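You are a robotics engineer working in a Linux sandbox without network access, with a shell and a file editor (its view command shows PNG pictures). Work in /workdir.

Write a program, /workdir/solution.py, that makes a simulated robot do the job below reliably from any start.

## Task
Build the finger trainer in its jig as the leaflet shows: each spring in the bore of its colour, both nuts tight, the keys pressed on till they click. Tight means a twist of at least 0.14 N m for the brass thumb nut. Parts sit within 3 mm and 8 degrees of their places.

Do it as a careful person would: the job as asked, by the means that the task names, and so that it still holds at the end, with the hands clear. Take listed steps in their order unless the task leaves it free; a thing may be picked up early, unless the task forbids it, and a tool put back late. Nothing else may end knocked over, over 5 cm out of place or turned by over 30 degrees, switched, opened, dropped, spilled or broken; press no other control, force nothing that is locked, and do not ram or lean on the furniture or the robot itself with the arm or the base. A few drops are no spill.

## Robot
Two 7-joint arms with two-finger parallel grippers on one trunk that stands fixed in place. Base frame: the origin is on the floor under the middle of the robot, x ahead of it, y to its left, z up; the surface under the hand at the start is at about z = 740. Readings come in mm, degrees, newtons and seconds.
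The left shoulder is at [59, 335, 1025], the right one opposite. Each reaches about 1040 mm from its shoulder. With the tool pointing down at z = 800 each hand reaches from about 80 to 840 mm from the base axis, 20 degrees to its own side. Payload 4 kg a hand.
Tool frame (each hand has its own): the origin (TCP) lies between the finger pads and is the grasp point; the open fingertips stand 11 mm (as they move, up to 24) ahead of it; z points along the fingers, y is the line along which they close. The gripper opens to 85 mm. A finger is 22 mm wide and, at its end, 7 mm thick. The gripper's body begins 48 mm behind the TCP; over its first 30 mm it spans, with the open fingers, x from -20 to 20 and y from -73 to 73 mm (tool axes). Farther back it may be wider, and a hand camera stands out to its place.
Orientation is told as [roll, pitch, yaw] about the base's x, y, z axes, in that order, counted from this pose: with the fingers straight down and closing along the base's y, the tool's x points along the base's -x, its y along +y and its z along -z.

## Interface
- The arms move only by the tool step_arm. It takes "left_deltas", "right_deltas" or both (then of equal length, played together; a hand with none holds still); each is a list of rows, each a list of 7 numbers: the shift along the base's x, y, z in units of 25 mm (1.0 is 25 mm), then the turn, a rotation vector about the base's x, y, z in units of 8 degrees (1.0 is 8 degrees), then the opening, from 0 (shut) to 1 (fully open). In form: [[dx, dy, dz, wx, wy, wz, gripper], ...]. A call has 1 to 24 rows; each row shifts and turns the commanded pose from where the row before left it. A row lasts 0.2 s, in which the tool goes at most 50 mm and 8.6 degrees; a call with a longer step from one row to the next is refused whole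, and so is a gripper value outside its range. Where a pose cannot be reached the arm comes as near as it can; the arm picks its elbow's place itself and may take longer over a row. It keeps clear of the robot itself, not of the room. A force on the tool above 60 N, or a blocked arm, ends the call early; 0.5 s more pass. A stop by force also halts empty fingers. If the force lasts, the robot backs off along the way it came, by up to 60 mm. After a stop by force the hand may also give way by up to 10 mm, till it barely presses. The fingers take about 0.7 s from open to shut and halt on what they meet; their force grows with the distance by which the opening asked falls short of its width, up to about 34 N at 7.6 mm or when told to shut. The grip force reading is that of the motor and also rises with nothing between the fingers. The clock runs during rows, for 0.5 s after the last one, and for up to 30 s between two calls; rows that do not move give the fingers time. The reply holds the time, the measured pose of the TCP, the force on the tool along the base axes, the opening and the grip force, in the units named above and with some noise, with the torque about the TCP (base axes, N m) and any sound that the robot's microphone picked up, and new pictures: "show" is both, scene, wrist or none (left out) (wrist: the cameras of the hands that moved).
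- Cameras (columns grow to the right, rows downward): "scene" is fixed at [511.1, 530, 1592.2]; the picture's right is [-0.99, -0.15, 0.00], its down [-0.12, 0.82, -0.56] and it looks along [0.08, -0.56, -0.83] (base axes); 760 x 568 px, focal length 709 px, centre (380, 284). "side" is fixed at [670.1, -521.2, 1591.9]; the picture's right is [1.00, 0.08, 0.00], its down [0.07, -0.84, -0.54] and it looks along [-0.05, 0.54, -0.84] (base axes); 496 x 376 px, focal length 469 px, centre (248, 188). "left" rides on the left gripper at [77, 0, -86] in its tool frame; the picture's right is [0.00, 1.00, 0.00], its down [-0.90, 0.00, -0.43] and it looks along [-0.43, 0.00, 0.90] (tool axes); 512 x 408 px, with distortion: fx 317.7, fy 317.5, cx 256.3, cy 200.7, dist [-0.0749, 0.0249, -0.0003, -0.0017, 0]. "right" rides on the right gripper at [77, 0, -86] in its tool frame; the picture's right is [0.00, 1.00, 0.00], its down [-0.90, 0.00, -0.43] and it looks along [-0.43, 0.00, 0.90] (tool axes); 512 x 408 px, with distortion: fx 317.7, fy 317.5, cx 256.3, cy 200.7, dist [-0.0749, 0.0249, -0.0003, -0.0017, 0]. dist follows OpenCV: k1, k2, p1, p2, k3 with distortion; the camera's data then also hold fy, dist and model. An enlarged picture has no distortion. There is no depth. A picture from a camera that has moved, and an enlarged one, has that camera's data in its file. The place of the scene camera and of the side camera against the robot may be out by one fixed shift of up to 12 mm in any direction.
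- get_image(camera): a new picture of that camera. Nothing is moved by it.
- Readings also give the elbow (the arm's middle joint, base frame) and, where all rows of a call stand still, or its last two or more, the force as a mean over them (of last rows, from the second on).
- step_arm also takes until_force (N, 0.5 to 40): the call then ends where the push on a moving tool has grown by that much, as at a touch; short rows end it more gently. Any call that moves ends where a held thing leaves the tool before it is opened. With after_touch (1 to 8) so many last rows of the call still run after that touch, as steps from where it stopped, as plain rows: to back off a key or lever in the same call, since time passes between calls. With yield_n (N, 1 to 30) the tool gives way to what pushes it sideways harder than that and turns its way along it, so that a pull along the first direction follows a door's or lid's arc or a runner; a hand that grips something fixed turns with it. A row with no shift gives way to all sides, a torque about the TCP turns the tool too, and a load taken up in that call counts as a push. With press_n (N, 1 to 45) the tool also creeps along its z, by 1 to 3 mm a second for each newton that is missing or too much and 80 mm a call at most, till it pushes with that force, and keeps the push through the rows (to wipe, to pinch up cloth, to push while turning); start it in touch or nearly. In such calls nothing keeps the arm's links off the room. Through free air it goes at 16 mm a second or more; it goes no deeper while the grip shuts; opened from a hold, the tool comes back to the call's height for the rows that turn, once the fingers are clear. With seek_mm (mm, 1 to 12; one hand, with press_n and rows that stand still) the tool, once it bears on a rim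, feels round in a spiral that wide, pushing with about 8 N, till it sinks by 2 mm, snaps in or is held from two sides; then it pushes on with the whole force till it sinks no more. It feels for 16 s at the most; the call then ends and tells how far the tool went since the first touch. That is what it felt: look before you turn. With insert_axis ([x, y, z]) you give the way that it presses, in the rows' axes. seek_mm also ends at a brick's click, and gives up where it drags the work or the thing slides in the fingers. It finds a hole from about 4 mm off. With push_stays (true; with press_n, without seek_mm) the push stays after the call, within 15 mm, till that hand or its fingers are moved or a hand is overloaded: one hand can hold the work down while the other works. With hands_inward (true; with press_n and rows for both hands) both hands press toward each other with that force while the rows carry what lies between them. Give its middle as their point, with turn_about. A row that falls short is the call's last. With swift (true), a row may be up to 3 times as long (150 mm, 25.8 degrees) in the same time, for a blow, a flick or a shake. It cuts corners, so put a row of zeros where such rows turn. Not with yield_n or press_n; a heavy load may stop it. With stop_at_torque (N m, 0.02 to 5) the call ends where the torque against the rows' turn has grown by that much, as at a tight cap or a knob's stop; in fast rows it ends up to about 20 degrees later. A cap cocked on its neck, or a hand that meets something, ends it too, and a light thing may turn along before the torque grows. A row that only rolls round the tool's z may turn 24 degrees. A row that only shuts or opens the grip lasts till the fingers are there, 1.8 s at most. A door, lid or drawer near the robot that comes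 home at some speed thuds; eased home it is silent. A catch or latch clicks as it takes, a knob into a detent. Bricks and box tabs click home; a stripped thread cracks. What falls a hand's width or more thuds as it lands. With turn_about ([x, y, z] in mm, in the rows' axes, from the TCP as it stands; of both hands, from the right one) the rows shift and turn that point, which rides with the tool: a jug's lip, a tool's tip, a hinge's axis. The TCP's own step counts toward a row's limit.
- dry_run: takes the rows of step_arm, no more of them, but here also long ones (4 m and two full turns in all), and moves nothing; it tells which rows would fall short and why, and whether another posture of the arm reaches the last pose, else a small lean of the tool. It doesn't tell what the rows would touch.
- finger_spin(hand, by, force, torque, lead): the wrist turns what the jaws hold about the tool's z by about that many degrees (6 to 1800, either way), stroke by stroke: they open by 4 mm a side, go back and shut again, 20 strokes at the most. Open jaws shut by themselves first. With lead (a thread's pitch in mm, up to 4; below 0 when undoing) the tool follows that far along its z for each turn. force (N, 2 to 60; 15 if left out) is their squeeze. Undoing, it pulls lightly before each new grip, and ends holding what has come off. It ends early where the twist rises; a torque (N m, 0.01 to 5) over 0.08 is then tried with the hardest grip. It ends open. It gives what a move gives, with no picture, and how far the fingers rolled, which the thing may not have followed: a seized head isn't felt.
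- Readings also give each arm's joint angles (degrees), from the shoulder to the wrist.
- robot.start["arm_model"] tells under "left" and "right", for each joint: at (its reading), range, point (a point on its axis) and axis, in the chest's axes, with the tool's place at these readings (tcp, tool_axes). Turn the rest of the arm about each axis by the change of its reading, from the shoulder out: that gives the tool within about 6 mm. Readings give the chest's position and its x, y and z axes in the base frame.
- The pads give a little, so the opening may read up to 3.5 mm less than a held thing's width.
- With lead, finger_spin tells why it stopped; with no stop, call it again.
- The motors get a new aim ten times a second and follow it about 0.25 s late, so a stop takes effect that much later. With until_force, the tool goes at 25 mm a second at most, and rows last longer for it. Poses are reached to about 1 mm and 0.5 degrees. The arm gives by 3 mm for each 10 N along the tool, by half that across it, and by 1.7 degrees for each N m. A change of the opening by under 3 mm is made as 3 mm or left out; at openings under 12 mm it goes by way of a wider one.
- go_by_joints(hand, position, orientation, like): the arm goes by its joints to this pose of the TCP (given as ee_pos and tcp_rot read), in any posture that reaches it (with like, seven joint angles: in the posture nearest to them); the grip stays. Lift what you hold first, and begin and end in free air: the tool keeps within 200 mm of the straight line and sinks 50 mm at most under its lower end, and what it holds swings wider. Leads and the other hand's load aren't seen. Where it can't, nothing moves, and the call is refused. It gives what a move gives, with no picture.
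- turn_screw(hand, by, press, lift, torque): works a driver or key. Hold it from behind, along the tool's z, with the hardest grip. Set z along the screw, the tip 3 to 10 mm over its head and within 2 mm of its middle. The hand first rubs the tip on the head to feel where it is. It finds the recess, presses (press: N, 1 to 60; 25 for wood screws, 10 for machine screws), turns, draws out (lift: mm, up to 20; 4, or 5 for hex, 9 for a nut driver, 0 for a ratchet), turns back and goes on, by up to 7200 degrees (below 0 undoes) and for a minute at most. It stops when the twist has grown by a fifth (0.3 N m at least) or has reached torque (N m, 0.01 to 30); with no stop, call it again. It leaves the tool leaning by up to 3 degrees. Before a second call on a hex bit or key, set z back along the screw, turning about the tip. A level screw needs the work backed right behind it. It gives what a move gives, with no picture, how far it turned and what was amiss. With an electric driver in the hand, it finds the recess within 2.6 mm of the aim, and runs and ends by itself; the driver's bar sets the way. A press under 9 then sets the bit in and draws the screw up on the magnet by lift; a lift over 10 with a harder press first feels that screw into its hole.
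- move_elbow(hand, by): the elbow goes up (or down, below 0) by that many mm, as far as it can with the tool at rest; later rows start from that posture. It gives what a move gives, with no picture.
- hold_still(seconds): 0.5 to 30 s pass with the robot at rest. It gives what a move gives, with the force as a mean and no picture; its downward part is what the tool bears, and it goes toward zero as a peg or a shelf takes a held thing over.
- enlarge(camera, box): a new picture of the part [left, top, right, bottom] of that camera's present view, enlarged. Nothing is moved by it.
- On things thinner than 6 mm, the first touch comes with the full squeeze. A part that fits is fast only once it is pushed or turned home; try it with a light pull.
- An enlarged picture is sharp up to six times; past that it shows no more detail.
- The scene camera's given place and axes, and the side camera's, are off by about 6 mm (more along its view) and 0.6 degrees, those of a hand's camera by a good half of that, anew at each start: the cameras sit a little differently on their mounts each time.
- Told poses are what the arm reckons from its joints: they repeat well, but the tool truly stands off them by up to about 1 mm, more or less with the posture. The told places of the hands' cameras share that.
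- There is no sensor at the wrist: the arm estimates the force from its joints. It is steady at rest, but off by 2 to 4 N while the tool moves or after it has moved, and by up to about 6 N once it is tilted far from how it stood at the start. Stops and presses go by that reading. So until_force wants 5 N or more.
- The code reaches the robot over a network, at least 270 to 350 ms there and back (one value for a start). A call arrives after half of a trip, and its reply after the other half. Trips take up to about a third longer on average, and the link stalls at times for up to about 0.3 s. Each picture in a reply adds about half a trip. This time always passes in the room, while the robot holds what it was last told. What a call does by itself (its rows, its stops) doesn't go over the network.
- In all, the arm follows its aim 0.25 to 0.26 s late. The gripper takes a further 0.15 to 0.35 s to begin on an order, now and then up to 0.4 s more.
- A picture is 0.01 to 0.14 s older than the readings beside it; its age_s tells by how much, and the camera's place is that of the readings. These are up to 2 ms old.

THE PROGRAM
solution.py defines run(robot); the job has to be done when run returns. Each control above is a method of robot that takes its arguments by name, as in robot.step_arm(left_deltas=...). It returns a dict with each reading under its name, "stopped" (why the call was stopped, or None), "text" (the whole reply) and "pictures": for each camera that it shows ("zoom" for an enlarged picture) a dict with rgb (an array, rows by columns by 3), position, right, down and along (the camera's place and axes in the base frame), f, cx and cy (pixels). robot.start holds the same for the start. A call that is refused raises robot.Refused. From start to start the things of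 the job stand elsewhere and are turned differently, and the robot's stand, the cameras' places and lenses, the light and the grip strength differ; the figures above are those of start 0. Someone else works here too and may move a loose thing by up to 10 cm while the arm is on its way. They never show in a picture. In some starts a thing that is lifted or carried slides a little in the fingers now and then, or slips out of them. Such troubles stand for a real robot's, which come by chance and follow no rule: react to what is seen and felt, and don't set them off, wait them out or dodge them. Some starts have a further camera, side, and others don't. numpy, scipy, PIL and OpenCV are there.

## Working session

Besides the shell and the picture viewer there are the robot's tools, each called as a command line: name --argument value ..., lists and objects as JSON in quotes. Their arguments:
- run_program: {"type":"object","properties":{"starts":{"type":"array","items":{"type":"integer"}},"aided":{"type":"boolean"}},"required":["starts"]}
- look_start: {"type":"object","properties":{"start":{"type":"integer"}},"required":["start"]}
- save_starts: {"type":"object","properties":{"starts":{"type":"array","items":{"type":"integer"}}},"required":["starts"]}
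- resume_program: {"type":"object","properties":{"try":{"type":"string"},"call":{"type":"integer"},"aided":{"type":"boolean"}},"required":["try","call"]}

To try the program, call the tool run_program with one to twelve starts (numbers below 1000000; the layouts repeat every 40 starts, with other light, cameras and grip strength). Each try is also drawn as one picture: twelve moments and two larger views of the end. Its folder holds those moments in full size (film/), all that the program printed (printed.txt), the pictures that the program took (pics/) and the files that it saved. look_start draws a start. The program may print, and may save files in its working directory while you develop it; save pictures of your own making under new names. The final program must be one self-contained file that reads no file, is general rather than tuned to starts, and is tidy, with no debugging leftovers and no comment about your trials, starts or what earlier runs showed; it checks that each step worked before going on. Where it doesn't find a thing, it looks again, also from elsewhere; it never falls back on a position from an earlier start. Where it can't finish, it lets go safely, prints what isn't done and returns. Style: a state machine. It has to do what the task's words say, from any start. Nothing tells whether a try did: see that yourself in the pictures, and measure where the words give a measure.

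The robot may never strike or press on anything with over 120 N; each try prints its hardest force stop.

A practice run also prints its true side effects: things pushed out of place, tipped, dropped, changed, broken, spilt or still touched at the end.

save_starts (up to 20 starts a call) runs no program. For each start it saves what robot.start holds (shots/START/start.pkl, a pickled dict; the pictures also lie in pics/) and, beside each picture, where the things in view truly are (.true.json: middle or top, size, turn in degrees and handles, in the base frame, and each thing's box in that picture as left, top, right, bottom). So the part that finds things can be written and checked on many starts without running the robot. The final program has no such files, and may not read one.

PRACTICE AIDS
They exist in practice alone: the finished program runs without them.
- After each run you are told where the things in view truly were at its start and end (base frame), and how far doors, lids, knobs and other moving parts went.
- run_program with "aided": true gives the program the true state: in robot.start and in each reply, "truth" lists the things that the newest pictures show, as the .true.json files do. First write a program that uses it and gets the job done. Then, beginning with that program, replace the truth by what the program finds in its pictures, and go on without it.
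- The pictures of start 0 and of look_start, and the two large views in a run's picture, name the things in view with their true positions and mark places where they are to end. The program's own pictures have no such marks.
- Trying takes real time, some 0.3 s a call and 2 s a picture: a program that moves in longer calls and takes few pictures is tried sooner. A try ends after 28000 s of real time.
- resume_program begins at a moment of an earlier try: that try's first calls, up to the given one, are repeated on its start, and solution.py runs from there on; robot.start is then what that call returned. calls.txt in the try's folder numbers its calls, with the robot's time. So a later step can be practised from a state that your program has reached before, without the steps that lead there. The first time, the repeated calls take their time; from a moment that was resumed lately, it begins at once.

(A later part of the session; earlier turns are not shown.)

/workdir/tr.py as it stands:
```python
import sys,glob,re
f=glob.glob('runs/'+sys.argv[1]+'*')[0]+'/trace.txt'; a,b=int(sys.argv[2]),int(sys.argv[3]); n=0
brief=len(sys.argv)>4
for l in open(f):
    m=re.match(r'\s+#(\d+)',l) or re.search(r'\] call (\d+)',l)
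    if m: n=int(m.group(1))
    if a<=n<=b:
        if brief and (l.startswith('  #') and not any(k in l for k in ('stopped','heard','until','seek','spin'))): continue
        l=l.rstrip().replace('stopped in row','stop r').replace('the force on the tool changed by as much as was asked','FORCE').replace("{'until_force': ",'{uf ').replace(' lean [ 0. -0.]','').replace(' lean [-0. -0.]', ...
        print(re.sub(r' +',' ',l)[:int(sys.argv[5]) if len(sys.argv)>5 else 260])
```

run_program --starts '[3044,3088,3091,3079,3049,3013,3014,3016,3022,3030,3032,3037]' --aided true

```text
start 3044: the program ran to its end; ended at 985 s after 417 calls; force stops 0; side effects: none; picture: runs/060_start3044/film.png
truly, at the start (base frame, mm): black trainer frame middle [767.0, 86.0, 775.0], turned -89.0 degrees; silver guide plate middle [811.0, -159.0, 755.0], turned -59.0 degrees; yellow spring middle [757.0, 278.0, 776.0], turned -88.0 degrees; white plunger middle [699.0, 375.0, 765.0], turned -88.0 degrees; red spring middle [753.0, 378.0, 776.0], turned -88.0 degrees; white plunger middle [701.0, 326.0, 765.0], turned -88.0 degrees; green spring middle [759.0, 228.0, 776.0], turned -88.0 degrees; white plunger middle [703.0, 276.0, 765.0], turned -88.0 degrees; blue spring middle [755.0, 328.0, 776.0], turned -88.0 degrees; white plunger middle [705.0, 226.0, 765.0], turned -88.0 degrees; teal finger key middle [765.0, -50.0, 747.0], turned -57.0 degrees; teal finger key middle [604.0, -265.0, 747.0], turned -95.0 degrees; teal finger key middle [718.0, -200.0, 747.0], turned -54.0 degrees; teal finger key middle [595.0, -170.0, 747.0], turned -78.0 degrees; brass thumb nut middle [645.0, -338.0, 752.0], turned -116.0 degrees; brass thumb nut middle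 [715.0, -312.0, 752.0], turned -123.0 degrees
truly, at the end (base frame, mm): black trainer frame middle [700.0, -1.0, 785.0], turned -90.0 degrees; silver guide plate middle [700.0, 0.0, 806.0], turned 90.0 degrees; yellow spring middle [700.0, 32.0, 778.0], turned -103.0 degrees; white plunger middle [700.0, 33.0, 807.0], turned -88.0 degrees; red spring middle [700.0, 10.0, 778.0], turned -102.0 degrees; white plunger middle [700.0, 11.0, 807.0], turned -86.0 degrees; green spring middle [700.0, -12.0, 778.0], turned -103.0 degrees; white plunger middle [700.0, -12.0, 807.0], turned -87.0 degrees; blue spring middle [700.0, -33.0, 778.0], turned -103.0 degrees; white plunger middle [700.0, -33.0, 807.0], turned -88.0 degrees; teal finger key middle [700.0, 33.0, 827.0], turned 33.0 degrees; teal finger key middle [700.0, -33.0, 827.0], turned -95.0 degrees; teal finger key middle [700.0, -12.0, 827.0], turned -54.0 degrees; teal finger key middle [700.0, 11.0, 827.0], turned -78.0 degrees; brass thumb nut middle [700.0, -67.0, 821.0], turned -129.0 degrees; brass thumb nut middle [700.0, 65.0, 821.0], turned -141.0 degrees
The finger trainer is built.
8:FIND>FIND@187 | sim 984s real 1837s calls 417

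start 3088: the program ran to its end; ended at 1076 s after 467 calls; force stops 0; side effects: none; picture: runs/060_start3088/film.png
truly, at the start (base frame, mm): black trainer frame middle [802.0, 79.0, 775.0], turned -117.0 degrees; silver guide plate middle [803.0, -109.0, 755.0], turned -107.0 degrees; yellow spring middle [671.0, 221.0, 776.0], turned -94.0 degrees; white plunger middle [625.0, 325.0, 765.0], turned -94.0 degrees; red spring middle [679.0, 320.0, 776.0], turned -94.0 degrees; white plunger middle [621.0, 275.0, 765.0], turned -94.0 degrees; green spring middle [668.0, 171.0, 776.0], turned -94.0 degrees; white plunger middle [617.0, 225.0, 765.0], turned -94.0 degrees; blue spring middle [675.0, 271.0, 776.0], turned -94.0 degrees; white plunger middle [614.0, 175.0, 765.0], turned -94.0 degrees; teal finger key middle [646.0, -101.0, 747.0], turned -118.0 degrees; teal finger key middle [613.0, -195.0, 747.0], turned -93.0 degrees; teal finger key middle [625.0, -59.0, 747.0], turned -72.0 degrees; teal finger key middle [713.0, -222.0, 747.0], turned -93.0 degrees; brass thumb nut middle [771.0, -260.0, 752.0], turned -88.0 degrees; brass thumb nut middle [599.0, -265.0, 752.0], turned -69.0 degrees
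truly, at the end (base frame, mm): black trainer frame middle [700.0, 0.0, 785.0], turned -90.0 degrees; silver guide plate middle [701.0, 0.0, 806.0], turned -90.0 degrees; yellow spring middle [700.0, 33.0, 778.0], turned -95.0 degrees; white plunger middle [700.0, 33.0, 807.0], turned -95.0 degrees; red spring middle [700.0, 11.0, 778.0], turned -95.0 degrees; white plunger middle [701.0, 11.0, 807.0], turned -95.0 degrees; green spring middle [700.0, -11.0, 778.0], turned -94.0 degrees; white plunger middle [701.0, -11.0, 807.0], turned -95.0 degrees; blue spring middle [700.0, -33.0, 778.0], turned -95.0 degrees; white plunger middle [701.0, -33.0, 807.0], turned -95.0 degrees; teal finger key middle [701.0, 11.0, 827.0], turned -31.0 degrees; teal finger key middle [701.0, -11.0, 827.0], turned -93.0 degrees; teal finger key middle [700.0, 33.0, 827.0], turned -72.0 degrees; teal finger key middle [701.0, -33.0, 827.0], turned -93.0 degrees; brass thumb nut middle [700.0, 66.0, 821.0], turned 91.0 degrees; brass thumb nut middle [701.0, -66.0, 821.0], turned -85.0 degrees
The finger trainer is built.
5:FIND>FIND@123 9:FIND>FIND@202 10:PICK>FIND@231 10:FIND>FIND@233 10:(90>90) 10:(90>0) | sim 1076s real 1958s calls 467

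start 3091: the program ran to its end; ended at 1285 s after 563 calls; force stops 0; side effects: none; picture: runs/060_start3091/film.png
truly, at the start (base frame, mm): black trainer frame middle [780.0, 162.0, 775.0], turned -65.0 degrees; silver guide plate middle [798.0, -125.0, 755.0], turned -92.0 degrees; yellow spring middle [606.0, 196.0, 776.0], turned -117.0 degrees; white plunger middle [603.0, 309.0, 765.0], turned -117.0 degrees; red spring middle [651.0, 285.0, 776.0], turned -117.0 degrees; white plunger middle [580.0, 265.0, 765.0], turned -117.0 degrees; green spring middle [584.0, 151.0, 776.0], turned -117.0 degrees; white plunger middle [558.0, 220.0, 765.0], turned -117.0 degrees; blue spring middle [628.0, 240.0, 776.0], turned -117.0 degrees; white plunger middle [535.0, 175.0, 765.0], turned -117.0 degrees; teal finger key middle [646.0, -135.0, 747.0], turned -108.0 degrees; teal finger key middle [629.0, -263.0, 747.0], turned -90.0 degrees; teal finger key middle [738.0, -168.0, 747.0], turned -59.0 degrees; teal finger key middle [746.0, -233.0, 747.0], turned -129.0 degrees; brass thumb nut middle [615.0, -182.0, 752.0], turned -77.0 degrees; brass thumb nut middle [593.0, -314.0, 752.0], turned -121.0 degrees
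truly, at the end (base frame, mm): black trainer frame middle [700.0, 0.0, 785.0], turned -90.0 degrees; silver guide plate middle [700.0, 0.0, 806.0], turned -89.0 degrees; yellow spring middle [700.0, 33.0, 778.0], turned -117.0 degrees; white plunger middle [701.0, -11.0, 807.0], turned -117.0 degrees; red spring middle [700.0, 11.0, 778.0], turned -116.0 degrees; white plunger middle [700.0, 33.0, 807.0], turned -120.0 degrees; green spring middle [700.0, -11.0, 778.0], turned -116.0 degrees; white plunger middle [700.0, 11.0, 807.0], turned -121.0 degrees; blue spring middle [701.0, -33.0, 778.0], turned -116.0 degrees; white plunger middle [701.0, -33.0, 807.0], turned 164.0 degrees; teal finger key middle [700.0, 33.0, 827.0], turned -109.0 degrees; teal finger key middle [701.0, -33.0, 827.0], turned -90.0 degrees; teal finger key middle [700.0, 11.0, 827.0], turned -60.0 degrees; teal finger key middle [701.0, -11.0, 827.0], turned -126.0 degrees; brass thumb nut middle [700.0, 66.0, 821.0], turned -89.0 degrees; brass thumb nut middle [701.0, -66.0, 821.0], turned -130.0 degrees
The finger trainer is built.
5:AIM>LOST@132 5:(97>97) 5:(97>0) 6:FIND>FIND@209 6:SURVEY>FIND@218 6:SURVEY>FIND@227 6:FIND>FIND@229 6:SURVEY>FIND@239 6:FIND>FIND@242 6:SURVEY>FIND@251 6:FIND>FIND@254 6:FIND>FIND@257 6:SURVEY>FIND@266 | sim 1284s real 2195s calls 563

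start 3079: the program ran to its end; ended at 1061 s after 455 calls; force stops 0; side effects: none; picture: runs/060_start3079/film.png
truly, at the start (base frame, mm): black trainer frame middle [816.0, 64.0, 775.0], turned -75.0 degrees; silver guide plate middle [803.0, -132.0, 755.0], turned -104.0 degrees; yellow spring middle [759.0, 274.0, 776.0], turned -93.0 degrees; white plunger middle [709.0, 376.0, 765.0], turned -93.0 degrees; red spring middle [763.0, 374.0, 776.0], turned -93.0 degrees; white plunger middle [707.0, 326.0, 765.0], turned -93.0 degrees; green spring middle [757.0, 224.0, 776.0], turned -93.0 degrees; white plunger middle [705.0, 276.0, 765.0], turned -93.0 degrees; blue spring middle [761.0, 324.0, 776.0], turned -93.0 degrees; white plunger middle [703.0, 226.0, 765.0], turned -93.0 degrees; teal finger key middle [582.0, -103.0, 747.0], turned -110.0 degrees; teal finger key middle [612.0, -177.0, 747.0], turned -85.0 degrees; teal finger key middle [621.0, -226.0, 747.0], turned -108.0 degrees; teal finger key middle [665.0, -189.0, 747.0], turned -116.0 degrees; brass thumb nut middle [538.0, -211.0, 752.0], turned -122.0 degrees; brass thumb nut middle [770.0, -314.0, 752.0], turned -98.0 degrees
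truly, at the end (base frame, mm): black trainer frame middle [700.0, 0.0, 785.0], turned -90.0 degrees; silver guide plate middle [700.0, 0.0, 806.0], turned -90.0 degrees; yellow spring middle [699.0, 33.0, 778.0], turned -107.0 degrees; white plunger middle [700.0, 33.0, 807.0], turned -92.0 degrees; red spring middle [700.0, 11.0, 778.0], turned -108.0 degrees; white plunger middle [700.0, 11.0, 807.0], turned -92.0 degrees; green spring middle [700.0, -11.0, 778.0], turned -92.0 degrees; white plunger middle [701.0, -11.0, 807.0], turned -92.0 degrees; blue spring middle [701.0, -33.0, 778.0], turned -107.0 degrees; white plunger middle [701.0, -33.0, 807.0], turned -93.0 degrees; teal finger key middle [700.0, 33.0, 827.0], turned -110.0 degrees; teal finger key middle [701.0, -11.0, 827.0], turned -85.0 degrees; teal finger key middle [701.0, -33.0, 827.0], turned -107.0 degrees; teal finger key middle [700.0, 11.0, 827.0], turned -145.0 degrees; brass thumb nut middle [700.0, 66.0, 821.0], turned -129.0 degrees; brass thumb nut middle [700.0, -66.0, 821.0], turned -99.0 degrees
The finger trainer is built.
4:SURVEY>FIND@122 4:SURVEY>FIND@132 5:FIND>FIND@157 5:FIND>FIND@159 5:FIND>FIND@162 7:FIND>FIND@202 | sim 1060s real 1960s calls 455

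start 3049: the program ran to its end; ended at 1239 s after 542 calls; force stops 0; side effects: none; picture: runs/060_start3049/film.png
truly, at the start (base frame, mm): black trainer frame middle [783.0, 171.0, 775.0], turned -105.0 degrees; silver guide plate middle [819.0, -23.0, 755.0], turned -105.0 degrees; yellow spring middle [596.0, 140.0, 776.0], turned -127.0 degrees; white plunger middle [614.0, 252.0, 765.0], turned -127.0 degrees; red spring middle [657.0, 220.0, 776.0], turned -127.0 degrees; white plunger middle [584.0, 212.0, 765.0], turned -127.0 degrees; green spring middle [566.0, 100.0, 776.0], turned -127.0 degrees; white plunger middle [553.0, 172.0, 765.0], turned -127.0 degrees; blue spring middle [627.0, 180.0, 776.0], turned -127.0 degrees; white plunger middle [523.0, 132.0, 765.0], turned -127.0 degrees; teal finger key middle [561.0, -168.0, 747.0], turned -54.0 degrees; teal finger key middle [649.0, -201.0, 747.0], turned -118.0 degrees; teal finger key middle [757.0, -181.0, 747.0], turned -113.0 degrees; teal finger key middle [615.0, -115.0, 747.0], turned -58.0 degrees; brass thumb nut middle [641.0, -313.0, 752.0], turned -55.0 degrees; brass thumb nut middle [687.0, -340.0, 752.0], turned -75.0 degrees
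truly, at the end (base frame, mm): black trainer frame middle [700.0, -1.0, 785.0], turned -90.0 degrees; silver guide plate middle [700.0, 0.0, 806.0], turned -90.0 degrees; yellow spring middle [699.0, 33.0, 778.0], turned -129.0 degrees; white plunger middle [700.0, 33.0, 807.0], turned -130.0 degrees; red spring middle [699.0, 11.0, 778.0], turned -130.0 degrees; white plunger middle [700.0, 11.0, 807.0], turned -130.0 degrees; green spring middle [700.0, -11.0, 778.0], turned -129.0 degrees; white plunger middle [700.0, -11.0, 807.0], turned -129.0 degrees; blue spring middle [699.0, -33.0, 778.0], turned -128.0 degrees; white plunger middle [700.0, -33.0, 807.0], turned -130.0 degrees; teal finger key middle [700.0, -11.0, 827.0], turned -50.0 degrees; teal finger key middle [700.0, 11.0, 827.0], turned -115.0 degrees; teal finger key middle [700.0, -33.0, 827.0], turned 1.0 degrees; teal finger key middle [700.0, 33.0, 827.0], turned -58.0 degrees; brass thumb nut middle [699.0, 65.0, 821.0], turned -66.0 degrees; brass thumb nut middle [700.0, -67.0, 821.0], turned -83.0 degrees
The finger trainer is built.
15:AIM>LOST@333 17:(90>90) 17:(90>0) 17:(1>0) 17:(1>0) | sim 1239s real 2113s calls 542

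start 3013: the program ran to its end; ended at 1004 s after 423 calls; force stops 0; side effects: none; picture: runs/060_start3013/film.png
truly, at the start (base frame, mm): black trainer frame middle [812.0, 63.0, 775.0], turned -96.0 degrees; silver guide plate middle [812.0, -116.0, 755.0], turned -86.0 degrees; yellow spring middle [618.0, 116.0, 776.0], turned -92.0 degrees; white plunger middle [568.0, 218.0, 765.0], turned -92.0 degrees; red spring middle [622.0, 216.0, 776.0], turned -92.0 degrees; white plunger middle [566.0, 168.0, 765.0], turned -92.0 degrees; green spring middle [616.0, 66.0, 776.0], turned -92.0 degrees; white plunger middle [564.0, 119.0, 765.0], turned -92.0 degrees; blue spring middle [620.0, 166.0, 776.0], turned -92.0 degrees; white plunger middle [562.0, 69.0, 765.0], turned -92.0 degrees; teal finger key middle [592.0, -71.0, 747.0], turned -63.0 degrees; teal finger key middle [622.0, -163.0, 747.0], turned -74.0 degrees; teal finger key middle [712.0, -169.0, 747.0], turned -105.0 degrees; teal finger key middle [697.0, -221.0, 747.0], turned -92.0 degrees; brass thumb nut middle [626.0, -322.0, 752.0], turned -101.0 degrees; brass thumb nut middle [611.0, -228.0, 752.0], turned -67.0 degrees
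truly, at the end (base frame, mm): black trainer frame middle [700.0, -1.0, 785.0], turned -90.0 degrees; silver guide plate middle [700.0, 0.0, 806.0], turned -89.0 degrees; yellow spring middle [700.0, 32.0, 778.0], turned -93.0 degrees; white plunger middle [700.0, 33.0, 807.0], turned -93.0 degrees; red spring middle [700.0, 10.0, 778.0], turned -92.0 degrees; white plunger middle [700.0, 10.0, 807.0], turned -117.0 degrees; green spring middle [700.0, -11.0, 778.0], turned -93.0 degrees; white plunger middle [701.0, -11.0, 807.0], turned -92.0 degrees; blue spring middle [700.0, -33.0, 778.0], turned -93.0 degrees; white plunger middle [701.0, -33.0, 807.0], turned -92.0 degrees; teal finger key middle [700.0, 33.0, 827.0], turned -63.0 degrees; teal finger key middle [701.0, -11.0, 827.0], turned -74.0 degrees; teal finger key middle [700.0, 10.0, 827.0], turned -105.0 degrees; teal finger key middle [701.0, -33.0, 827.0], turned -92.0 degrees; brass thumb nut middle [700.0, -67.0, 821.0], turned -119.0 degrees; brass thumb nut middle [700.0, 65.0, 821.0], turned -85.0 degrees
The finger trainer is built.
 | sim 1004s real 1899s calls 423

start 3014: the program ran to its end; ended at 1078 s after 451 calls; force stops 0; side effects: none; picture: runs/060_start3014/film.png
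truly, at the start (base frame, mm): black trainer frame middle [834.0, 82.0, 775.0], turned -97.0 degrees; silver guide plate middle [812.0, -139.0, 755.0], turned -61.0 degrees; yellow spring middle [626.0, 268.0, 776.0], turned -60.0 degrees; white plunger middle [530.0, 328.0, 765.0], turned -60.0 degrees; red spring middle [577.0, 355.0, 776.0], turned -60.0 degrees; white plunger middle [554.0, 285.0, 765.0], turned -60.0 degrees; green spring middle [650.0, 225.0, 776.0], turned -60.0 degrees; white plunger middle [579.0, 241.0, 765.0], turned -60.0 degrees; blue spring middle [601.0, 312.0, 776.0], turned -60.0 degrees; white plunger middle [603.0, 198.0, 765.0], turned -60.0 degrees; teal finger key middle [549.0, -182.0, 747.0], turned -119.0 degrees; teal finger key middle [671.0, -229.0, 747.0], turned -116.0 degrees; teal finger key middle [717.0, -185.0, 747.0], turned -97.0 degrees; teal finger key middle [633.0, -169.0, 747.0], turned -81.0 degrees; brass thumb nut middle [573.0, -275.0, 752.0], turned -121.0 degrees; brass thumb nut middle [786.0, -252.0, 752.0], turned -97.0 degrees
truly, at the end (base frame, mm): black trainer frame middle [700.0, 0.0, 785.0], turned -90.0 degrees; silver guide plate middle [700.0, 0.0, 806.0], turned 90.0 degrees; yellow spring middle [700.0, 33.0, 778.0], turned -60.0 degrees; white plunger middle [700.0, 33.0, 807.0], turned -60.0 degrees; red spring middle [700.0, 11.0, 778.0], turned -60.0 degrees; white plunger middle [701.0, 11.0, 807.0], turned -61.0 degrees; green spring middle [700.0, -11.0, 778.0], turned -60.0 degrees; white plunger middle [701.0, -33.0, 807.0], turned -59.0 degrees; blue spring middle [701.0, -33.0, 778.0], turned -60.0 degrees; white plunger middle [701.0, -11.0, 807.0], turned -60.0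 degrees; teal finger key middle [701.0, -33.0, 827.0], turned -119.0 degrees; teal finger key middle [701.0, -11.0, 827.0], turned -117.0 degrees; teal finger key middle [701.0, 11.0, 827.0], turned -98.0 degrees; teal finger key middle [700.0, 33.0, 827.0], turned -81.0 degrees; brass thumb nut middle [701.0, -66.0, 821.0], turned -130.0 degrees; brass thumb nut middle [700.0, 66.0, 821.0], turned -99.0 degrees
The finger trainer is built.
1:FIND>FIND@51 4:SURVEY>FIND@123 4:SURVEY>FIND@133 5:FIND>FIND@158 | sim 1078s real 1925s calls 451

start 3016: the program ran to its end; ended at 1007 s after 416 calls; force stops 0; side effects: none; picture: runs/060_start3016/film.png
truly, at the start (base frame, mm): black trainer frame middle [798.0, 120.0, 775.0], turned -71.0 degrees; silver guide plate middle [792.0, -187.0, 755.0], turned -79.0 degrees; yellow spring middle [694.0, 272.0, 776.0], turned -91.0 degrees; white plunger middle [642.0, 373.0, 765.0], turned -91.0 degrees; red spring middle [696.0, 372.0, 776.0], turned -91.0 degrees; white plunger middle [641.0, 323.0, 765.0], turned -91.0 degrees; green spring middle [693.0, 222.0, 776.0], turned -91.0 degrees; white plunger middle [640.0, 273.0, 765.0], turned -91.0 degrees; blue spring middle [695.0, 322.0, 776.0], turned -91.0 degrees; white plunger middle [639.0, 223.0, 765.0], turned -91.0 degrees; teal finger key middle [670.0, -187.0, 747.0], turned -63.0 degrees; teal finger key middle [572.0, -141.0, 747.0], turned -101.0 degrees; teal finger key middle [650.0, -99.0, 747.0], turned -65.0 degrees; teal finger key middle [695.0, -253.0, 747.0], turned -61.0 degrees; brass thumb nut middle [535.0, -259.0, 752.0], turned -56.0 degrees; brass thumb nut middle [720.0, -346.0, 752.0], turned -64.0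 degrees
truly, at the end (base frame, mm): black trainer frame middle [700.0, -1.0, 785.0], turned -90.0 degrees; silver guide plate middle [699.0, -1.0, 806.0], turned -90.0 degrees; yellow spring middle [700.0, 32.0, 778.0], turned -90.0 degrees; white plunger middle [700.0, 32.0, 807.0], turned -90.0 degrees; red spring middle [700.0, 10.0, 778.0], turned -90.0 degrees; white plunger middle [700.0, 10.0, 807.0], turned -90.0 degrees; green spring middle [700.0, -11.0, 778.0], turned -91.0 degrees; white plunger middle [700.0, -11.0, 807.0], turned -91.0 degrees; blue spring middle [700.0, -34.0, 778.0], turned -91.0 degrees; white plunger middle [700.0, -33.0, 807.0], turned -90.0 degrees; teal finger key middle [700.0, 32.0, 827.0], turned -63.0 degrees; teal finger key middle [700.0, 10.0, 827.0], turned -101.0 degrees; teal finger key middle [700.0, -33.0, 827.0], turned 25.0 degrees; teal finger key middle [700.0, -11.0, 827.0], turned -62.0 degrees; brass thumb nut middle [700.0, 65.0, 821.0], turned -74.0 degrees; brass thumb nut middle [701.0, -67.0, 821.0], turned -97.0 degrees
The finger trainer is built.
7:FIND>FIND@171 | sim 1007s real 1830s calls 416

start 3022: the program ran to its end; ended at 975 s after 403 calls; force stops 0; side effects: none; picture: runs/060_start3022/film.png
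truly, at the start (base frame, mm): black trainer frame middle [742.0, 198.0, 775.0], turned -99.0 degrees; silver guide plate middle [816.0, -48.0, 755.0], turned -114.0 degrees; yellow spring middle [642.0, 145.0, 776.0], turned -101.0 degrees; white plunger middle [609.0, 253.0, 765.0], turned -101.0 degrees; red spring middle [662.0, 243.0, 776.0], turned -101.0 degrees; white plunger middle [599.0, 204.0, 765.0], turned -101.0 degrees; green spring middle [632.0, 96.0, 776.0], turned -101.0 degrees; white plunger middle [589.0, 155.0, 765.0], turned -101.0 degrees; blue spring middle [652.0, 194.0, 776.0], turned -101.0 degrees; white plunger middle [579.0, 106.0, 765.0], turned -101.0 degrees; teal finger key middle [702.0, -149.0, 747.0], turned -63.0 degrees; teal finger key middle [620.0, -272.0, 747.0], turned -65.0 degrees; teal finger key middle [771.0, -172.0, 747.0], turned -82.0 degrees; teal finger key middle [815.0, -173.0, 747.0], turned -123.0 degrees; brass thumb nut middle [634.0, -335.0, 752.0], turned -122.0 degrees; brass thumb nut middle [707.0, -352.0, 752.0], turned -85.0 degrees
truly, at the end (base frame, mm): black trainer frame middle [700.0, -1.0, 785.0], turned -90.0 degrees; silver guide plate middle [700.0, 0.0, 806.0], turned -90.0 degrees; yellow spring middle [699.0, 33.0, 778.0], turned -102.0 degrees; white plunger middle [700.0, 33.0, 807.0], turned -102.0 degrees; red spring middle [700.0, 11.0, 778.0], turned -102.0 degrees; white plunger middle [700.0, 11.0, 807.0], turned -101.0 degrees; green spring middle [700.0, -11.0, 778.0], turned -103.0 degrees; white plunger middle [700.0, -11.0, 807.0], turned -104.0 degrees; blue spring middle [700.0, -33.0, 778.0], turned -103.0 degrees; white plunger middle [700.0, -33.0, 807.0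], turned -106.0 degrees; teal finger key middle [700.0, 33.0, 827.0], turned -63.0 degrees; teal finger key middle [700.0, -33.0, 827.0], turned -65.0 degrees; teal finger key middle [700.0, 11.0, 827.0], turned -37.0 degrees; teal finger key middle [700.0, -11.0, 827.0], turned -78.0 degrees; brass thumb nut middle [699.0, 65.0, 821.0], turned -139.0 degrees; brass thumb nut middle [700.0, -66.0, 821.0], turned -103.0 degrees
The finger trainer is built.
5:FIND>FIND@114 9:FIND>FIND@194 | sim 975s real 1781s calls 403

start 3030: the program ran to its end; ended at 977 s after 407 calls; force stops 0; side effects: none; picture: runs/060_start3030/film.png
truly, at the start (base frame, mm): black trainer frame middle [764.0, 163.0, 775.0], turned -83.0 degrees; silver guide plate middle [778.0, -144.0, 755.0], turned -94.0 degrees; yellow spring middle [648.0, 219.0, 776.0], turned -85.0 degrees; white plunger middle [585.0, 313.0, 765.0], turned -85.0 degrees; red spring middle [638.0, 318.0, 776.0], turned -85.0 degrees; white plunger middle [589.0, 264.0, 765.0], turned -85.0 degrees; green spring middle [653.0, 169.0, 776.0], turned -85.0 degrees; white plunger middle [594.0, 214.0, 765.0], turned -85.0 degrees; blue spring middle [643.0, 269.0, 776.0], turned -85.0 degrees; white plunger middle [599.0, 164.0, 765.0], turned -85.0 degrees; teal finger key middle [598.0, -103.0, 747.0], turned -58.0 degrees; teal finger key middle [580.0, -152.0, 747.0], turned -113.0 degrees; teal finger key middle [664.0, -171.0, 747.0], turned -97.0 degrees; teal finger key middle [834.0, -176.0, 747.0], turned -87.0 degrees; brass thumb nut middle [590.0, -195.0, 752.0], turned -57.0 degrees; brass thumb nut middle [612.0, -281.0, 752.0], turned -106.0 degrees
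truly, at the end (base frame, mm): black trainer frame middle [700.0, 0.0, 785.0], turned -90.0 degrees; silver guide plate middle [700.0, 0.0, 806.0], turned -89.0 degrees; yellow spring middle [699.0, 33.0, 778.0], turned -82.0 degrees; white plunger middle [699.0, 33.0, 807.0], turned -82.0 degrees; red spring middle [700.0, 11.0, 778.0], turned -80.0 degrees; white plunger middle [700.0, 11.0, 807.0], turned -69.0 degrees; green spring middle [700.0, -11.0, 778.0], turned -81.0 degrees; white plunger middle [700.0, -11.0, 807.0], turned -83.0 degrees; blue spring middle [700.0, -33.0, 778.0], turned -81.0 degrees; white plunger middle [701.0, -33.0, 807.0], turned -78.0 degrees; teal finger key middle [699.0, 33.0, 827.0], turned -58.0 degrees; teal finger key middle [700.0, -11.0, 827.0], turned -113.0 degrees; teal finger key middle [700.0, 11.0, 827.0], turned -98.0 degrees; teal finger key middle [700.0, -33.0, 827.0], turned -34.0 degrees; brass thumb nut middle [699.0, 66.0, 821.0], turned -86.0 degrees; brass thumb nut middle [700.0, -66.0, 821.0], turned -132.0 degrees
The finger trainer is built.
5:FIND>FIND@116 | sim 977s real 1812s calls 407

start 3032: the program ran to its end; ended at 1013 s after 437 calls; force stops 0; side effects: none; picture: runs/060_start3032/film.png
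truly, at the start (base frame, mm): black trainer frame middle [808.0, 152.0, 775.0], turned -86.0 degrees; silver guide plate middle [807.0, -121.0, 755.0], turned -67.0 degrees; yellow spring middle [731.0, 201.0, 776.0], turned -88.0 degrees; white plunger middle [674.0, 299.0, 765.0], turned -88.0 degrees; red spring middle [728.0, 301.0, 776.0], turned -88.0 degrees; white plunger middle [676.0, 249.0, 765.0], turned -88.0 degrees; green spring middle [733.0, 151.0, 776.0], turned -88.0 degrees; white plunger middle [677.0, 199.0, 765.0], turned -88.0 degrees; blue spring middle [730.0, 251.0, 776.0], turned -88.0 degrees; white plunger middle [679.0, 149.0, 765.0], turned -88.0 degrees; teal finger key middle [553.0, -171.0, 747.0], turned -57.0 degrees; teal finger key middle [680.0, -285.0, 747.0], turned -114.0 degrees; teal finger key middle [638.0, -121.0, 747.0], turned -112.0 degrees; teal finger key middle [820.0, -258.0, 747.0], turned -102.0 degrees; brass thumb nut middle [769.0, -254.0, 752.0], turned -99.0 degrees; brass thumb nut middle [703.0, -327.0, 752.0], turned -124.0 degrees
truly, at the end (base frame, mm): black trainer frame middle [700.0, -1.0, 785.0], turned -90.0 degrees; silver guide plate middle [700.0, -1.0, 806.0], turned -89.0 degrees; yellow spring middle [700.0, 33.0, 778.0], turned -88.0 degrees; white plunger middle [700.0, 33.0, 807.0], turned -89.0 degrees; red spring middle [700.0, 11.0, 778.0], turned -88.0 degrees; white plunger middle [700.0, 11.0, 807.0], turned -88.0 degrees; green spring middle [700.0, -12.0, 778.0], turned -88.0 degrees; white plunger middle [700.0, -11.0, 807.0], turned -88.0 degrees; blue spring middle [700.0, -33.0, 778.0], turned -75.0 degrees; white plunger middle [701.0, -33.0, 807.0], turned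 -88.0 degrees; teal finger key middle [700.0, 11.0, 827.0], turned -57.0 degrees; teal finger key middle [701.0, -33.0, 827.0], turned -114.0 degrees; teal finger key middle [700.0, 33.0, 827.0], turned -82.0 degrees; teal finger key middle [700.0, -11.0, 827.0], turned -57.0 degrees; brass thumb nut middle [700.0, 65.0, 821.0], turned -132.0 degrees; brass thumb nut middle [700.0, -67.0, 821.0], turned -132.0 degrees
The finger trainer is built.
9:FIND>FIND@195 10:AIM>LOST@231 17:PICK>FIND@407 17:FIND>FIND@409 | sim 1012s real 1895s calls 437

start 3037: the program ran to its end; ended at 989 s after 421 calls; force stops 0; side effects: none; picture: runs/060_start3037/film.png
truly, at the start (base frame, mm): black trainer frame middle [818.0, 157.0, 775.0], turned -91.0 degrees; silver guide plate middle [811.0, -90.0, 755.0], turned -97.0 degrees; yellow spring middle [738.0, 223.0, 776.0], turned -71.0 degrees; white plunger middle [655.0, 300.0, 765.0], turned -71.0 degrees; red spring middle [706.0, 318.0, 776.0], turned -71.0 degrees; white plunger middle [671.0, 253.0, 765.0], turned -71.0 degrees; green spring middle [754.0, 175.0, 776.0], turned -71.0 degrees; white plunger middle [687.0, 206.0, 765.0], turned -71.0 degrees; blue spring middle [722.0, 270.0, 776.0], turned -71.0 degrees; white plunger middle [703.0, 158.0, 765.0], turned -71.0 degrees; teal finger key middle [623.0, -142.0, 747.0], turned -65.0 degrees; teal finger key middle [621.0, -208.0, 747.0], turned -105.0 degrees; teal finger key middle [689.0, -184.0, 747.0], turned -99.0 degrees; teal finger key middle [732.0, -206.0, 747.0], turned -88.0 degrees; brass thumb nut middle [573.0, -236.0, 752.0], turned -68.0 degrees; brass thumb nut middle [616.0, -273.0, 752.0], turned -55.0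 degrees
truly, at the end (base frame, mm): black trainer frame middle [700.0, 0.0, 785.0], turned -90.0 degrees; silver guide plate middle [701.0, 0.0, 806.0], turned -90.0 degrees; yellow spring middle [700.0, 33.0, 778.0], turned -73.0 degrees; white plunger middle [700.0, 34.0, 807.0], turned -75.0 degrees; red spring middle [700.0, 11.0, 778.0], turned -71.0 degrees; white plunger middle [700.0, 11.0, 807.0], turned -71.0 degrees; green spring middle [700.0, -11.0, 778.0], turned -71.0 degrees; white plunger middle [701.0, -11.0, 807.0], turned -71.0 degrees; blue spring middle [701.0, -33.0, 778.0], turned -72.0 degrees; white plunger middle [701.0, -33.0, 807.0], turned -72.0 degrees; teal finger key middle [700.0, 34.0, 827.0], turned -65.0 degrees; teal finger key middle [701.0, -33.0, 827.0], turned -105.0 degrees; teal finger key middle [700.0, 11.0, 827.0], turned -54.0 degrees; teal finger key middle [701.0, -11.0, 827.0], turned -88.0 degrees; brass thumb nut middle [700.0, 66.0, 821.0], turned -98.0 degrees; brass thumb nut middle [701.0, -66.0, 821.0], turned -74.0 degrees
The finger trainer is built.
5:FIND>FIND@125 5:FIND>FIND@127 9:FIND>FIND@206 | sim 989s real 1892s calls 421
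```

```bash
cd /workdir; ls runs | tail -13; grep -c "out of reach\|REFUSED" runs/060*/trace.txt; grep -h "heard" runs/060*/trace.txt | grep -o "heard.*" | sort | uniq -c | sort -rn | head; grep -h "go_by_joints" runs/060*/trace.txt | cut -c1-200; echo; python3 tr.py 060_start3049 325 542 b 210 | grep -v "fit[0-9]" | head -120
```

```text
056_start3036
060_start3013
060_start3014
060_start3016
060_start3022
060_start3030
060_start3032
060_start3037
060_start3044
060_start3049
060_start3079
060_start3088
060_start3091
runs/060_start3013/trace.txt:0
runs/060_start3014/trace.txt:0
runs/060_start3016/trace.txt:0
runs/060_start3022/trace.txt:0
runs/060_start3030/trace.txt:0
runs/060_start3032/trace.txt:0
runs/060_start3037/trace.txt:0
runs/060_start3044/trace.txt:0
runs/060_start3049/trace.txt:0
runs/060_start3079/trace.txt:0
runs/060_start3088/trace.txt:0
runs/060_start3091/trace.txt:0
     48 heard: snap
      1 heard: thud
  #8 21.1 l go_by_joints  {'position': [480.0, 340.0, 950.0], 'orientation': [-6.3611093629270335e-15, 17.999999999982, 89.99999999991], 'like': [-44.0, 30.0, -44.0, 98.0, 3.0, 61.0, 92.0]} -> [480.1,
  #8 20.8 l go_by_joints  {'position': [480.0, 340.0, 950.0], 'orientation': [-6.3611093629270335e-15, 17.999999999982, 89.99999999991], 'like': [-44.0, 30.0, -44.0, 98.0, 3.0, 61.0, 92.0]} -> [480.2,

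PICK [press on the key over the red spring] call 326 t=877
 #329 883.6 r 8x [ 0. -0.1 -32. ] {uf 8} -> [757.3, -188.7, 768.1] [0.1, 17.7, -90] F[-1.1, -1.5, 0.8] w31.6 J[-5, 75, -35, 35, 17, 72, 80] E[464, -369, 1137]
 TRUTH [([561, -168, 747], -54, 0), ([649, -201, 747], -118, 0), ([757, -181, 779], -113, 0), ([699, 33, 827], -58, 1)]
AIM [press on the key over the red spring] call 331 t=887
 #333 891.5 r 10x [-48.9 157.9 105.9] -> [708.1, -29, 906] [0, 17.9, -90.1] F[-0.4, -0.5, -0.5] w0.0 J[9, 64, -36, 34, 16, 79, 64] E[434, -278, 1210] stop r 9 (right hand): the held thing left the tool heard: t
 TRUTH [([561, -168, 747], -54, 0), ([649, -201, 747], -118, 0), ([926, -101, 749], 18, 89), ([699, 33, 827], -58, 1)]
LOST [press on the key over the red spring] call 333 t=892
 TRUTH [([561, -168, 747], -54, 0), ([649, -201, 747], -118, 0), ([927, -100, 749], 8, 90), ([699, 33, 827], -58, 1)]
FIND [press on the key over the red spring] call 336 t=896
SURVEY [press on the key over the red spring] call 338 t=899
 plan None [ 647.88 -201.5 740.89] yaw -94.1 tilt 0 rest None w 18.8 32 crowd 0.0 right [-94.13 -18. -0. ] flip 0 stretch 583 cpu 3.7
 TRUTH [([561, -168, 747], -54, 0), ([649, -201, 747], -118, 0), ([927, -100, 749], 8, 90), ([699, 33, 827], -58, 1)]
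PICK [press on the key over the red spring] call 345 t=905
 #348 915.7 r 8x [ 0.2 0. -32.3] {uf 8} -> [648.6, -208.1, 768.9] [-0.1, 18, -94] F[-1.2, -1.1, 0.5] w32.0 J[-16, 61, -37, 75, 19, 49, 70] E[411, -435, 1231]
 TRUTH [([561, -168, 747], -54, 0), ([649, -201, 779], -118, 0), ([927, -100, 749], 8, 90), ([699, 33, 827], -58, 1)]
AIM [press on the key over the red spring] call 350 t=919
 hold change [-0.02 -0.01 0.09] [ 0.03 -0.08 0.01]
 TRUTH [([561, -168, 747], -54, 0), ([701, -9, 884], -115, 0), ([927, -100, 749], 8, 90), ([699, 33, 827], -58, 1)]
INSERT [press on the key over the red spring] call 354 t=923
 #360 931.8 r 3x [ 0. 0. -7.9] {uf 7} -> [699.4, 3.3, 854.7] [0.2, 18.1, -90.2] F[-0.9, -2.2, 4.2] w18.8 J[11, 66, -35, 39, 16, 71, 61] E[439, -264, 1196]
 held at [-0.01 0.38 76.59]
 TRUTH [([561, -168, 747], -54, 0), ([699, 11, 833], -115, 0), ([927, -100, 749], 8, 90), ([699, 33, 827], -58, 0)]
PRESS [press on the key over the red spring] call 360 t=932
 #362 934.3 r 2x [-0.4 -0.2 -4. ] -> [699.7, 3.7, 849.4] [0.3, 18.2, -90.2] F[-0.7, -0.6, 6.7] w18.8 J[11, 67, -35, 40, 16, 70, 61] E[440, -265, 1195] heard: snap
 held at [-0.21 0.68 71.29]
RELEASE [press on the key over the red spring] call 364 t=936
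CHECK [press on the key over the red spring] call 366 t=940
 TRUTH [([561, -168, 747], -54, 0), ([699, 11, 827], -115, 0), ([927, -100, 749], 8, 90), ([699, 33, 827], -58, 0)]
MEASURE [press on the key over the red spring] call 367 t=940
 TRUTH [([561, -168, 747], -54, 0), ([699, 11, 827], -115, 0), ([927, -100, 749], 8, 90), ([699, 33, 827], -58, 0)]
NEXT_STEP [press on the key over the red spring] call 370 t=943
FIND [press on the key over the green spring] call 370 t=943
SURVEY [press on the key over the green spring] call 372 t=946
 plan None [ 559.89 -168.54 740.5 ] yaw -94.8 tilt 0 rest None w 18.8 32 crowd 0.0 right [-94.76 -18. 0. ] flip 0 stretch 497 cpu 3.7
 TRUTH [([561, -168, 747], -54, 0), ([699, 11, 827], -115, 0), ([927, -100, 749], 8, 90), ([699, 33, 827], -58, 0)]
PICK [press on the key over the green spring] call 379 t=953
 #382 963.5 r 8x [ -0.1 0.2 -31.9] {uf 8} -> [559.8, -174.6, 768.9] [-0.1, 17.9, -94.9] F[0, -1.4, 0.4] w31.6 J[-15, 54, -37, 95, 20, 35, 61] E[382, -424, 1278]
 TRUTH [([560, -168, 779], -54, 0), ([699, 11, 827], -115, 0), ([927, -100, 749], 8, 90), ([699, 33, 827], -58, 0)]
AIM [press on the key over the green spring] call 384 t=966
 hold change [ 0.07 -0.07 0.11] [0.02 0.29 0.01]
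 TRUTH [([700, -20, 884], -50, 0), ([699, 11, 827], -115, 0), ([927, -100, 749], 8, 90), ([699, 33, 827], -58, 0)]
INSERT [press on the key over the green spring] call 388 t=971
 #393 978.2 r 3x [ 0. 0. -7.8] {uf 7} -> [700.7, -17.1, 855.2] [0, 17.6, -90.2] F[-1.6, -1.6, 5.7] w18.8 J[8, 66, -38, 41, 19, 72, 61] E[440, -281, 1198]
 held at [-0.9 0.76 76.41]
 TRUTH [([701, -10, 833], -50, 0), ([699, 11, 827], -115, 0), ([927, -100, 749], 8, 90), ([699, 33, 827], -58, 0)]
PRESS [press on the key over the green spring] call 393 t=978
 #395 980.8 r 2x [-0.3 0.3 -4. ] -> [700.6, -17, 849.2] [0.1, 17.7, -90.2] F[-1.2, -1.4, 8.6] w18.8 J[8, 66, -38, 41, 19, 71, 62] E[441, -282, 1196] heard: snap
 held at [-1. 0.61 70.41]
RELEASE [press on the key over the green spring] call 397 t=983
CHECK [press on the key over the green spring] call 399 t=987
 TRUTH [([700, -11, 827], -50, 1), ([700, 11, 827], -115, 0), ([927, -100, 749], 8, 90), ([700, 33, 827], -58, 0)]
MEASURE [press on the key over the green spring] call 400 t=987
 TRUTH [([700, -11, 827], -50, 1), ([700, 11, 827], -115, 0), ([927, -100, 749], 8, 90), ([700, 33, 827], -58, 0)]
NEXT_STEP [press on the key over the green spring] call 403 t=990
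FIND [press on the key over the blue spring] call 403 t=990
SEARCH [press on the key over the blue spring] call 403 t=990
FIND [press on the key over the blue spring] call 405 t=994
SEARCH [press on the key over the blue spring] call 405 t=994
FIND [press on the key over the blue spring] call 407 t=997
SEARCH [press on the key over the blue spring] call 407 t=997
FIND [press on the key over the blue spring] call 410 t=1003
SEARCH [press on the key over the blue spring] call 410 t=1003
FIND [press on the key over the blue spring] call 412 t=1007
SEARCH [press on the key over the blue spring] call 412 t=1007
FIND [press on the key over the blue spring] call 414 t=1010
SEARCH [press on the key over the blue spring] call 414 t=1010
FIND [press on the key over the blue spring] call 417 t=1015
SURVEY [press on the key over the blue spring] call 419 t=1019
 plan None [925.13 -94.34 748.6 ] yaw 98.1 lean [ 8.8 -56.6] tilt 90 rest 90 w 14.0 28.0 crowd 10.0 right [-171.16 -38. -0. ] flip None stretch 691 cpu 4.8
 TRUTH [([700, -11, 827], -50, 1), ([700, 11, 827], -115, 0), ([927, -100, 749], 8, 90), ([700, 33, 827], -58, 0)]
PICK [press on the key over the blue spring] call 430 t=1037
 #433 1046.0 r 8x [ -0.2 0.6 -31.9] {uf 8} -> [909.4, -103.3, 769.6] [0.1, 38, -169.7] F[0.6, -1.6, -0.3] w27.6 J[19, 73, 8, 41, -5, 28, -5] E[444, -207, 1144]
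 TRUTH [([700, -11, 827], -50, 1), ([700, 11, 827], -115, 0), ([928, -101, 779], 10, 90), ([700, 33, 827], -58, 0)]
SET_DOWN [press on the key over the blue spring] call 435 t=1050
 #438 1056.7 r 4x [-0. -0. -9.2] {uf 6} -> [652.4, -181.6, 772.1] [0, 38, -179.8] F[-0.8, -0.8, 1.9] w14.0 J[32, 49, 18, 111, -5, -14, -19] E[331, -165, 1301] stop r 4 (right hand): FORCE
FIND [press on the key over the blue spring] call 440 t=1060
SURVEY [press on the key over the blue spring] call 443 t=1067
 plan None [ 669.5 -175.16 749.18] yaw 89.7 lean [ -0.3 -57.3] tilt 90 rest 0 w 18.8 32.8 crowd 0.0 right [-90.27 -60. 0. ] flip None stretch 632 cpu 4.8
 TRUTH [([700, -11, 827], -50, 1), ([700, 11, 827], -115, 0), ([670, -181, 749], 0, 90), ([700, 33, 827], -58, 0)]
PICK [press on the key over the blue spring] call 454 t=1084
 #457 1091.8 r 8x [ 0.3 0.3 -32.2] {uf 8} -> [669.7, -200.7, 762.8] [0.6, 60, -89.3] F[-0.7, -2.2, 1.5] w33.2 J[-36, 92, -68, 60, 14, 61, 98] E[395, -584, 1018]
 TRUTH [([700, -11, 827], -50, 1), ([700, 11, 827], -115, 0), ([670, -181, 781], 0, 90), ([700, 33, 827], -58, 0)]
SET_DOWN [press on the key over the blue spring] call 459 t=1095
 #462 1105.0 r 4x [-0. 0.2 -9.1] {uf 6} -> [671.9, -227.6, 766.7] [-0.2, -30.1, -90.2] F[0.3, -0.8, 2.4] w18.8 J[13, 71, -27, 50, 52, 84, 47] E[447, -245, 1167]
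FIND [press on the key over the blue spring] call 464 t=1109
SURVEY [press on the key over the blue spring] call 466 t=1112
 plan None [ 670.74 -242.38 741.69] yaw 92.0 lean [ 0. -0.7] tilt 1 rest 0 w 18.8 32.8 crowd 0.0 right [-87.98 -0. -0. ] flip None stretch 620 cpu 4.9
 TRUTH [([700, -11, 827], -50, 1), ([700, 11, 827], -115, 0), ([672, -242, 747], 12, 0), ([700, 33, 827], -58, 0)]
PICK [press on the key over the blue spring] call 477 t=1129
 #480 1137.9 r 8x [ -0.2 1.6 -32.5] {uf 8} -> [671.9, -241, 765.6] [0, 0.2, -87.9] F[-0.4, -0.2, -0.3] w32.8 J[-9, 65, -41, 64, 41, 64, 60] E[433, -398, 1207]
 TRUTH [([700, -11, 827], -50, 1), ([700, 11, 827], -115, 0), ([672, -242, 779], 12, 0), ([700, 33, 827], -58, 0)]
SET_DOWN [press on the key over the blue spring] call 482 t=1141
 #485 1148.2 r 4x [-0.1 -0. -8.9] {uf 6} -> [671.7, -238.6, 766] [0, -0.8, -90.3] F[-1.1, -1.4, 0.7] w18.8 J[-8, 64, -39, 64, 40, 64, 58] E[433, -388, 1210] stop r 4 (right hand): FORCE
FIND [press on the key over the blue spring] call 487 t=1151
SURVEY [press on the key over the blue spring] call 489 t=1154
 plan None [ 670.51 -239.97 741.72] yaw 91.5 lean [ 0. -1.2] tilt 1 rest 0 w 18.8 32.8 crowd 0.0 right [-88.5 -8. -0. ] flip None stretch 616 cpu 6.0
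 TRUTH [([700, -11, 827], -50, 1), ([700, 11, 827], -115, 0), ([671, -239, 747], 10, 0), ([700, 33, 827], -58, 0)]
PICK [press on the key over the blue spring] call 500 t=1170
 #503 1178.4 r 8x [ 0.2 0.3 -31.7] {uf 8} -> [671.9, -238.7, 766] [-0.2, 8, -88.6] F[-1.5, -1.5, 1.4] w32.8 J[-14, 66, -44, 65, 37, 62, 65] E[429, -431, 1201]
 TRUTH [([700, -11, 827], -50, 1), ([700, 11, 827], -115, 0), ([671, -240, 779], 10, 0), ([700, 33, 827], -58, 0)]
SET_DOWN [press on the key over the blue spring] call 505 t=1182
 #508 1188.5 r 4x [ 0. 0.1 -9.3] {uf 6} -> [671.3, -238.8, 766.8] [0, 6.7, -90.4] F[-0.6, -2.4, 4.2] w18.8 J[-14, 66, -44, 66, 38, 62, 62] E[429, -427, 1203]
FIND [press on the key over the blue spring] call 510 t=1192
SURVEY [press on the key over the blue spring] call 512 t=1194
 plan None [ 669.99 -240.52 741.09] yaw -83.5 tilt 0 rest None w 18.8 32 crowd 0.0 right [-83.49 -18. -0. ] flip 0 stretch 623 cpu 3.7
 TRUTH [([700, -11, 827], -50, 1), ([700, 11, 827], -115, 0), ([671, -239, 747], 8, 0), ([700, 33, 827], -58, 0)]
PICK [press on the key over the blue spring] call 519 t=1200
 #522 1211.1 r 8x [ -0. 0.4 -32.2] {uf 8} -> [672.1, -246.6, 769.3] [-0.1, 17.9, -83.5] F[-0.5, -1.7, 1.1] w32.8 J[-21, 69, -49, 63, 31, 63, 78] E[423, -475, 1180]
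 TRUTH [([700, -11, 827], -50, 1), ([700, 11, 827], -115, 0), ([670, -239, 780], 8, 0), ([700, 33, 827], -58, 0)]
AIM [press on the key over the blue spring] call 524 t=1214
 hold change [-0.16 -0.02 0.14] [ 0.03 -0.62 0.01]
 TRUTH [([700, -11, 827], -50, 1), ([700, 11, 827], -115, 0), ([700, -43, 884], 2, 0), ([700, 33, 827], -58, 0)]
INSERT [press on the key over the blue spring] call 528 t=1219
 #531 1224.1 r 3x [ 0. 0. -7.8] {uf 7} -> [700.2, -40.4, 855.3] [0.2, 18.9, -90.2] F[-0.7, -0.7, 4.6] w18.8 J[2, 67, -49, 45, 28, 70, 59] E[446, -322, 1193]
 held at [-0.77 0.7 76.97]
 TRUTH [([700, -11, 827], -50, 1), ([700, 11, 827], -115, 0), ([700, -33, 833], 1, 1), ([700, 33, 827], -58, 0)]
PRESS [press on the key over the blue spring] call 531 t=1224
 #533 1226.6 r 2x [-0.2 0.2 -4. ] -> [699.9, -40.6, 849.5] [0.4, 19, -90.2] F[-1.3, -0.6, 8] w18.8 J[2, 67, -48, 46, 28, 69, 59] E[446, -324, 1191] heard: snap
 held at [-0.62 0.55 70.98]
RELEASE [press on the key over the blue spring] call 535 t=1229
```

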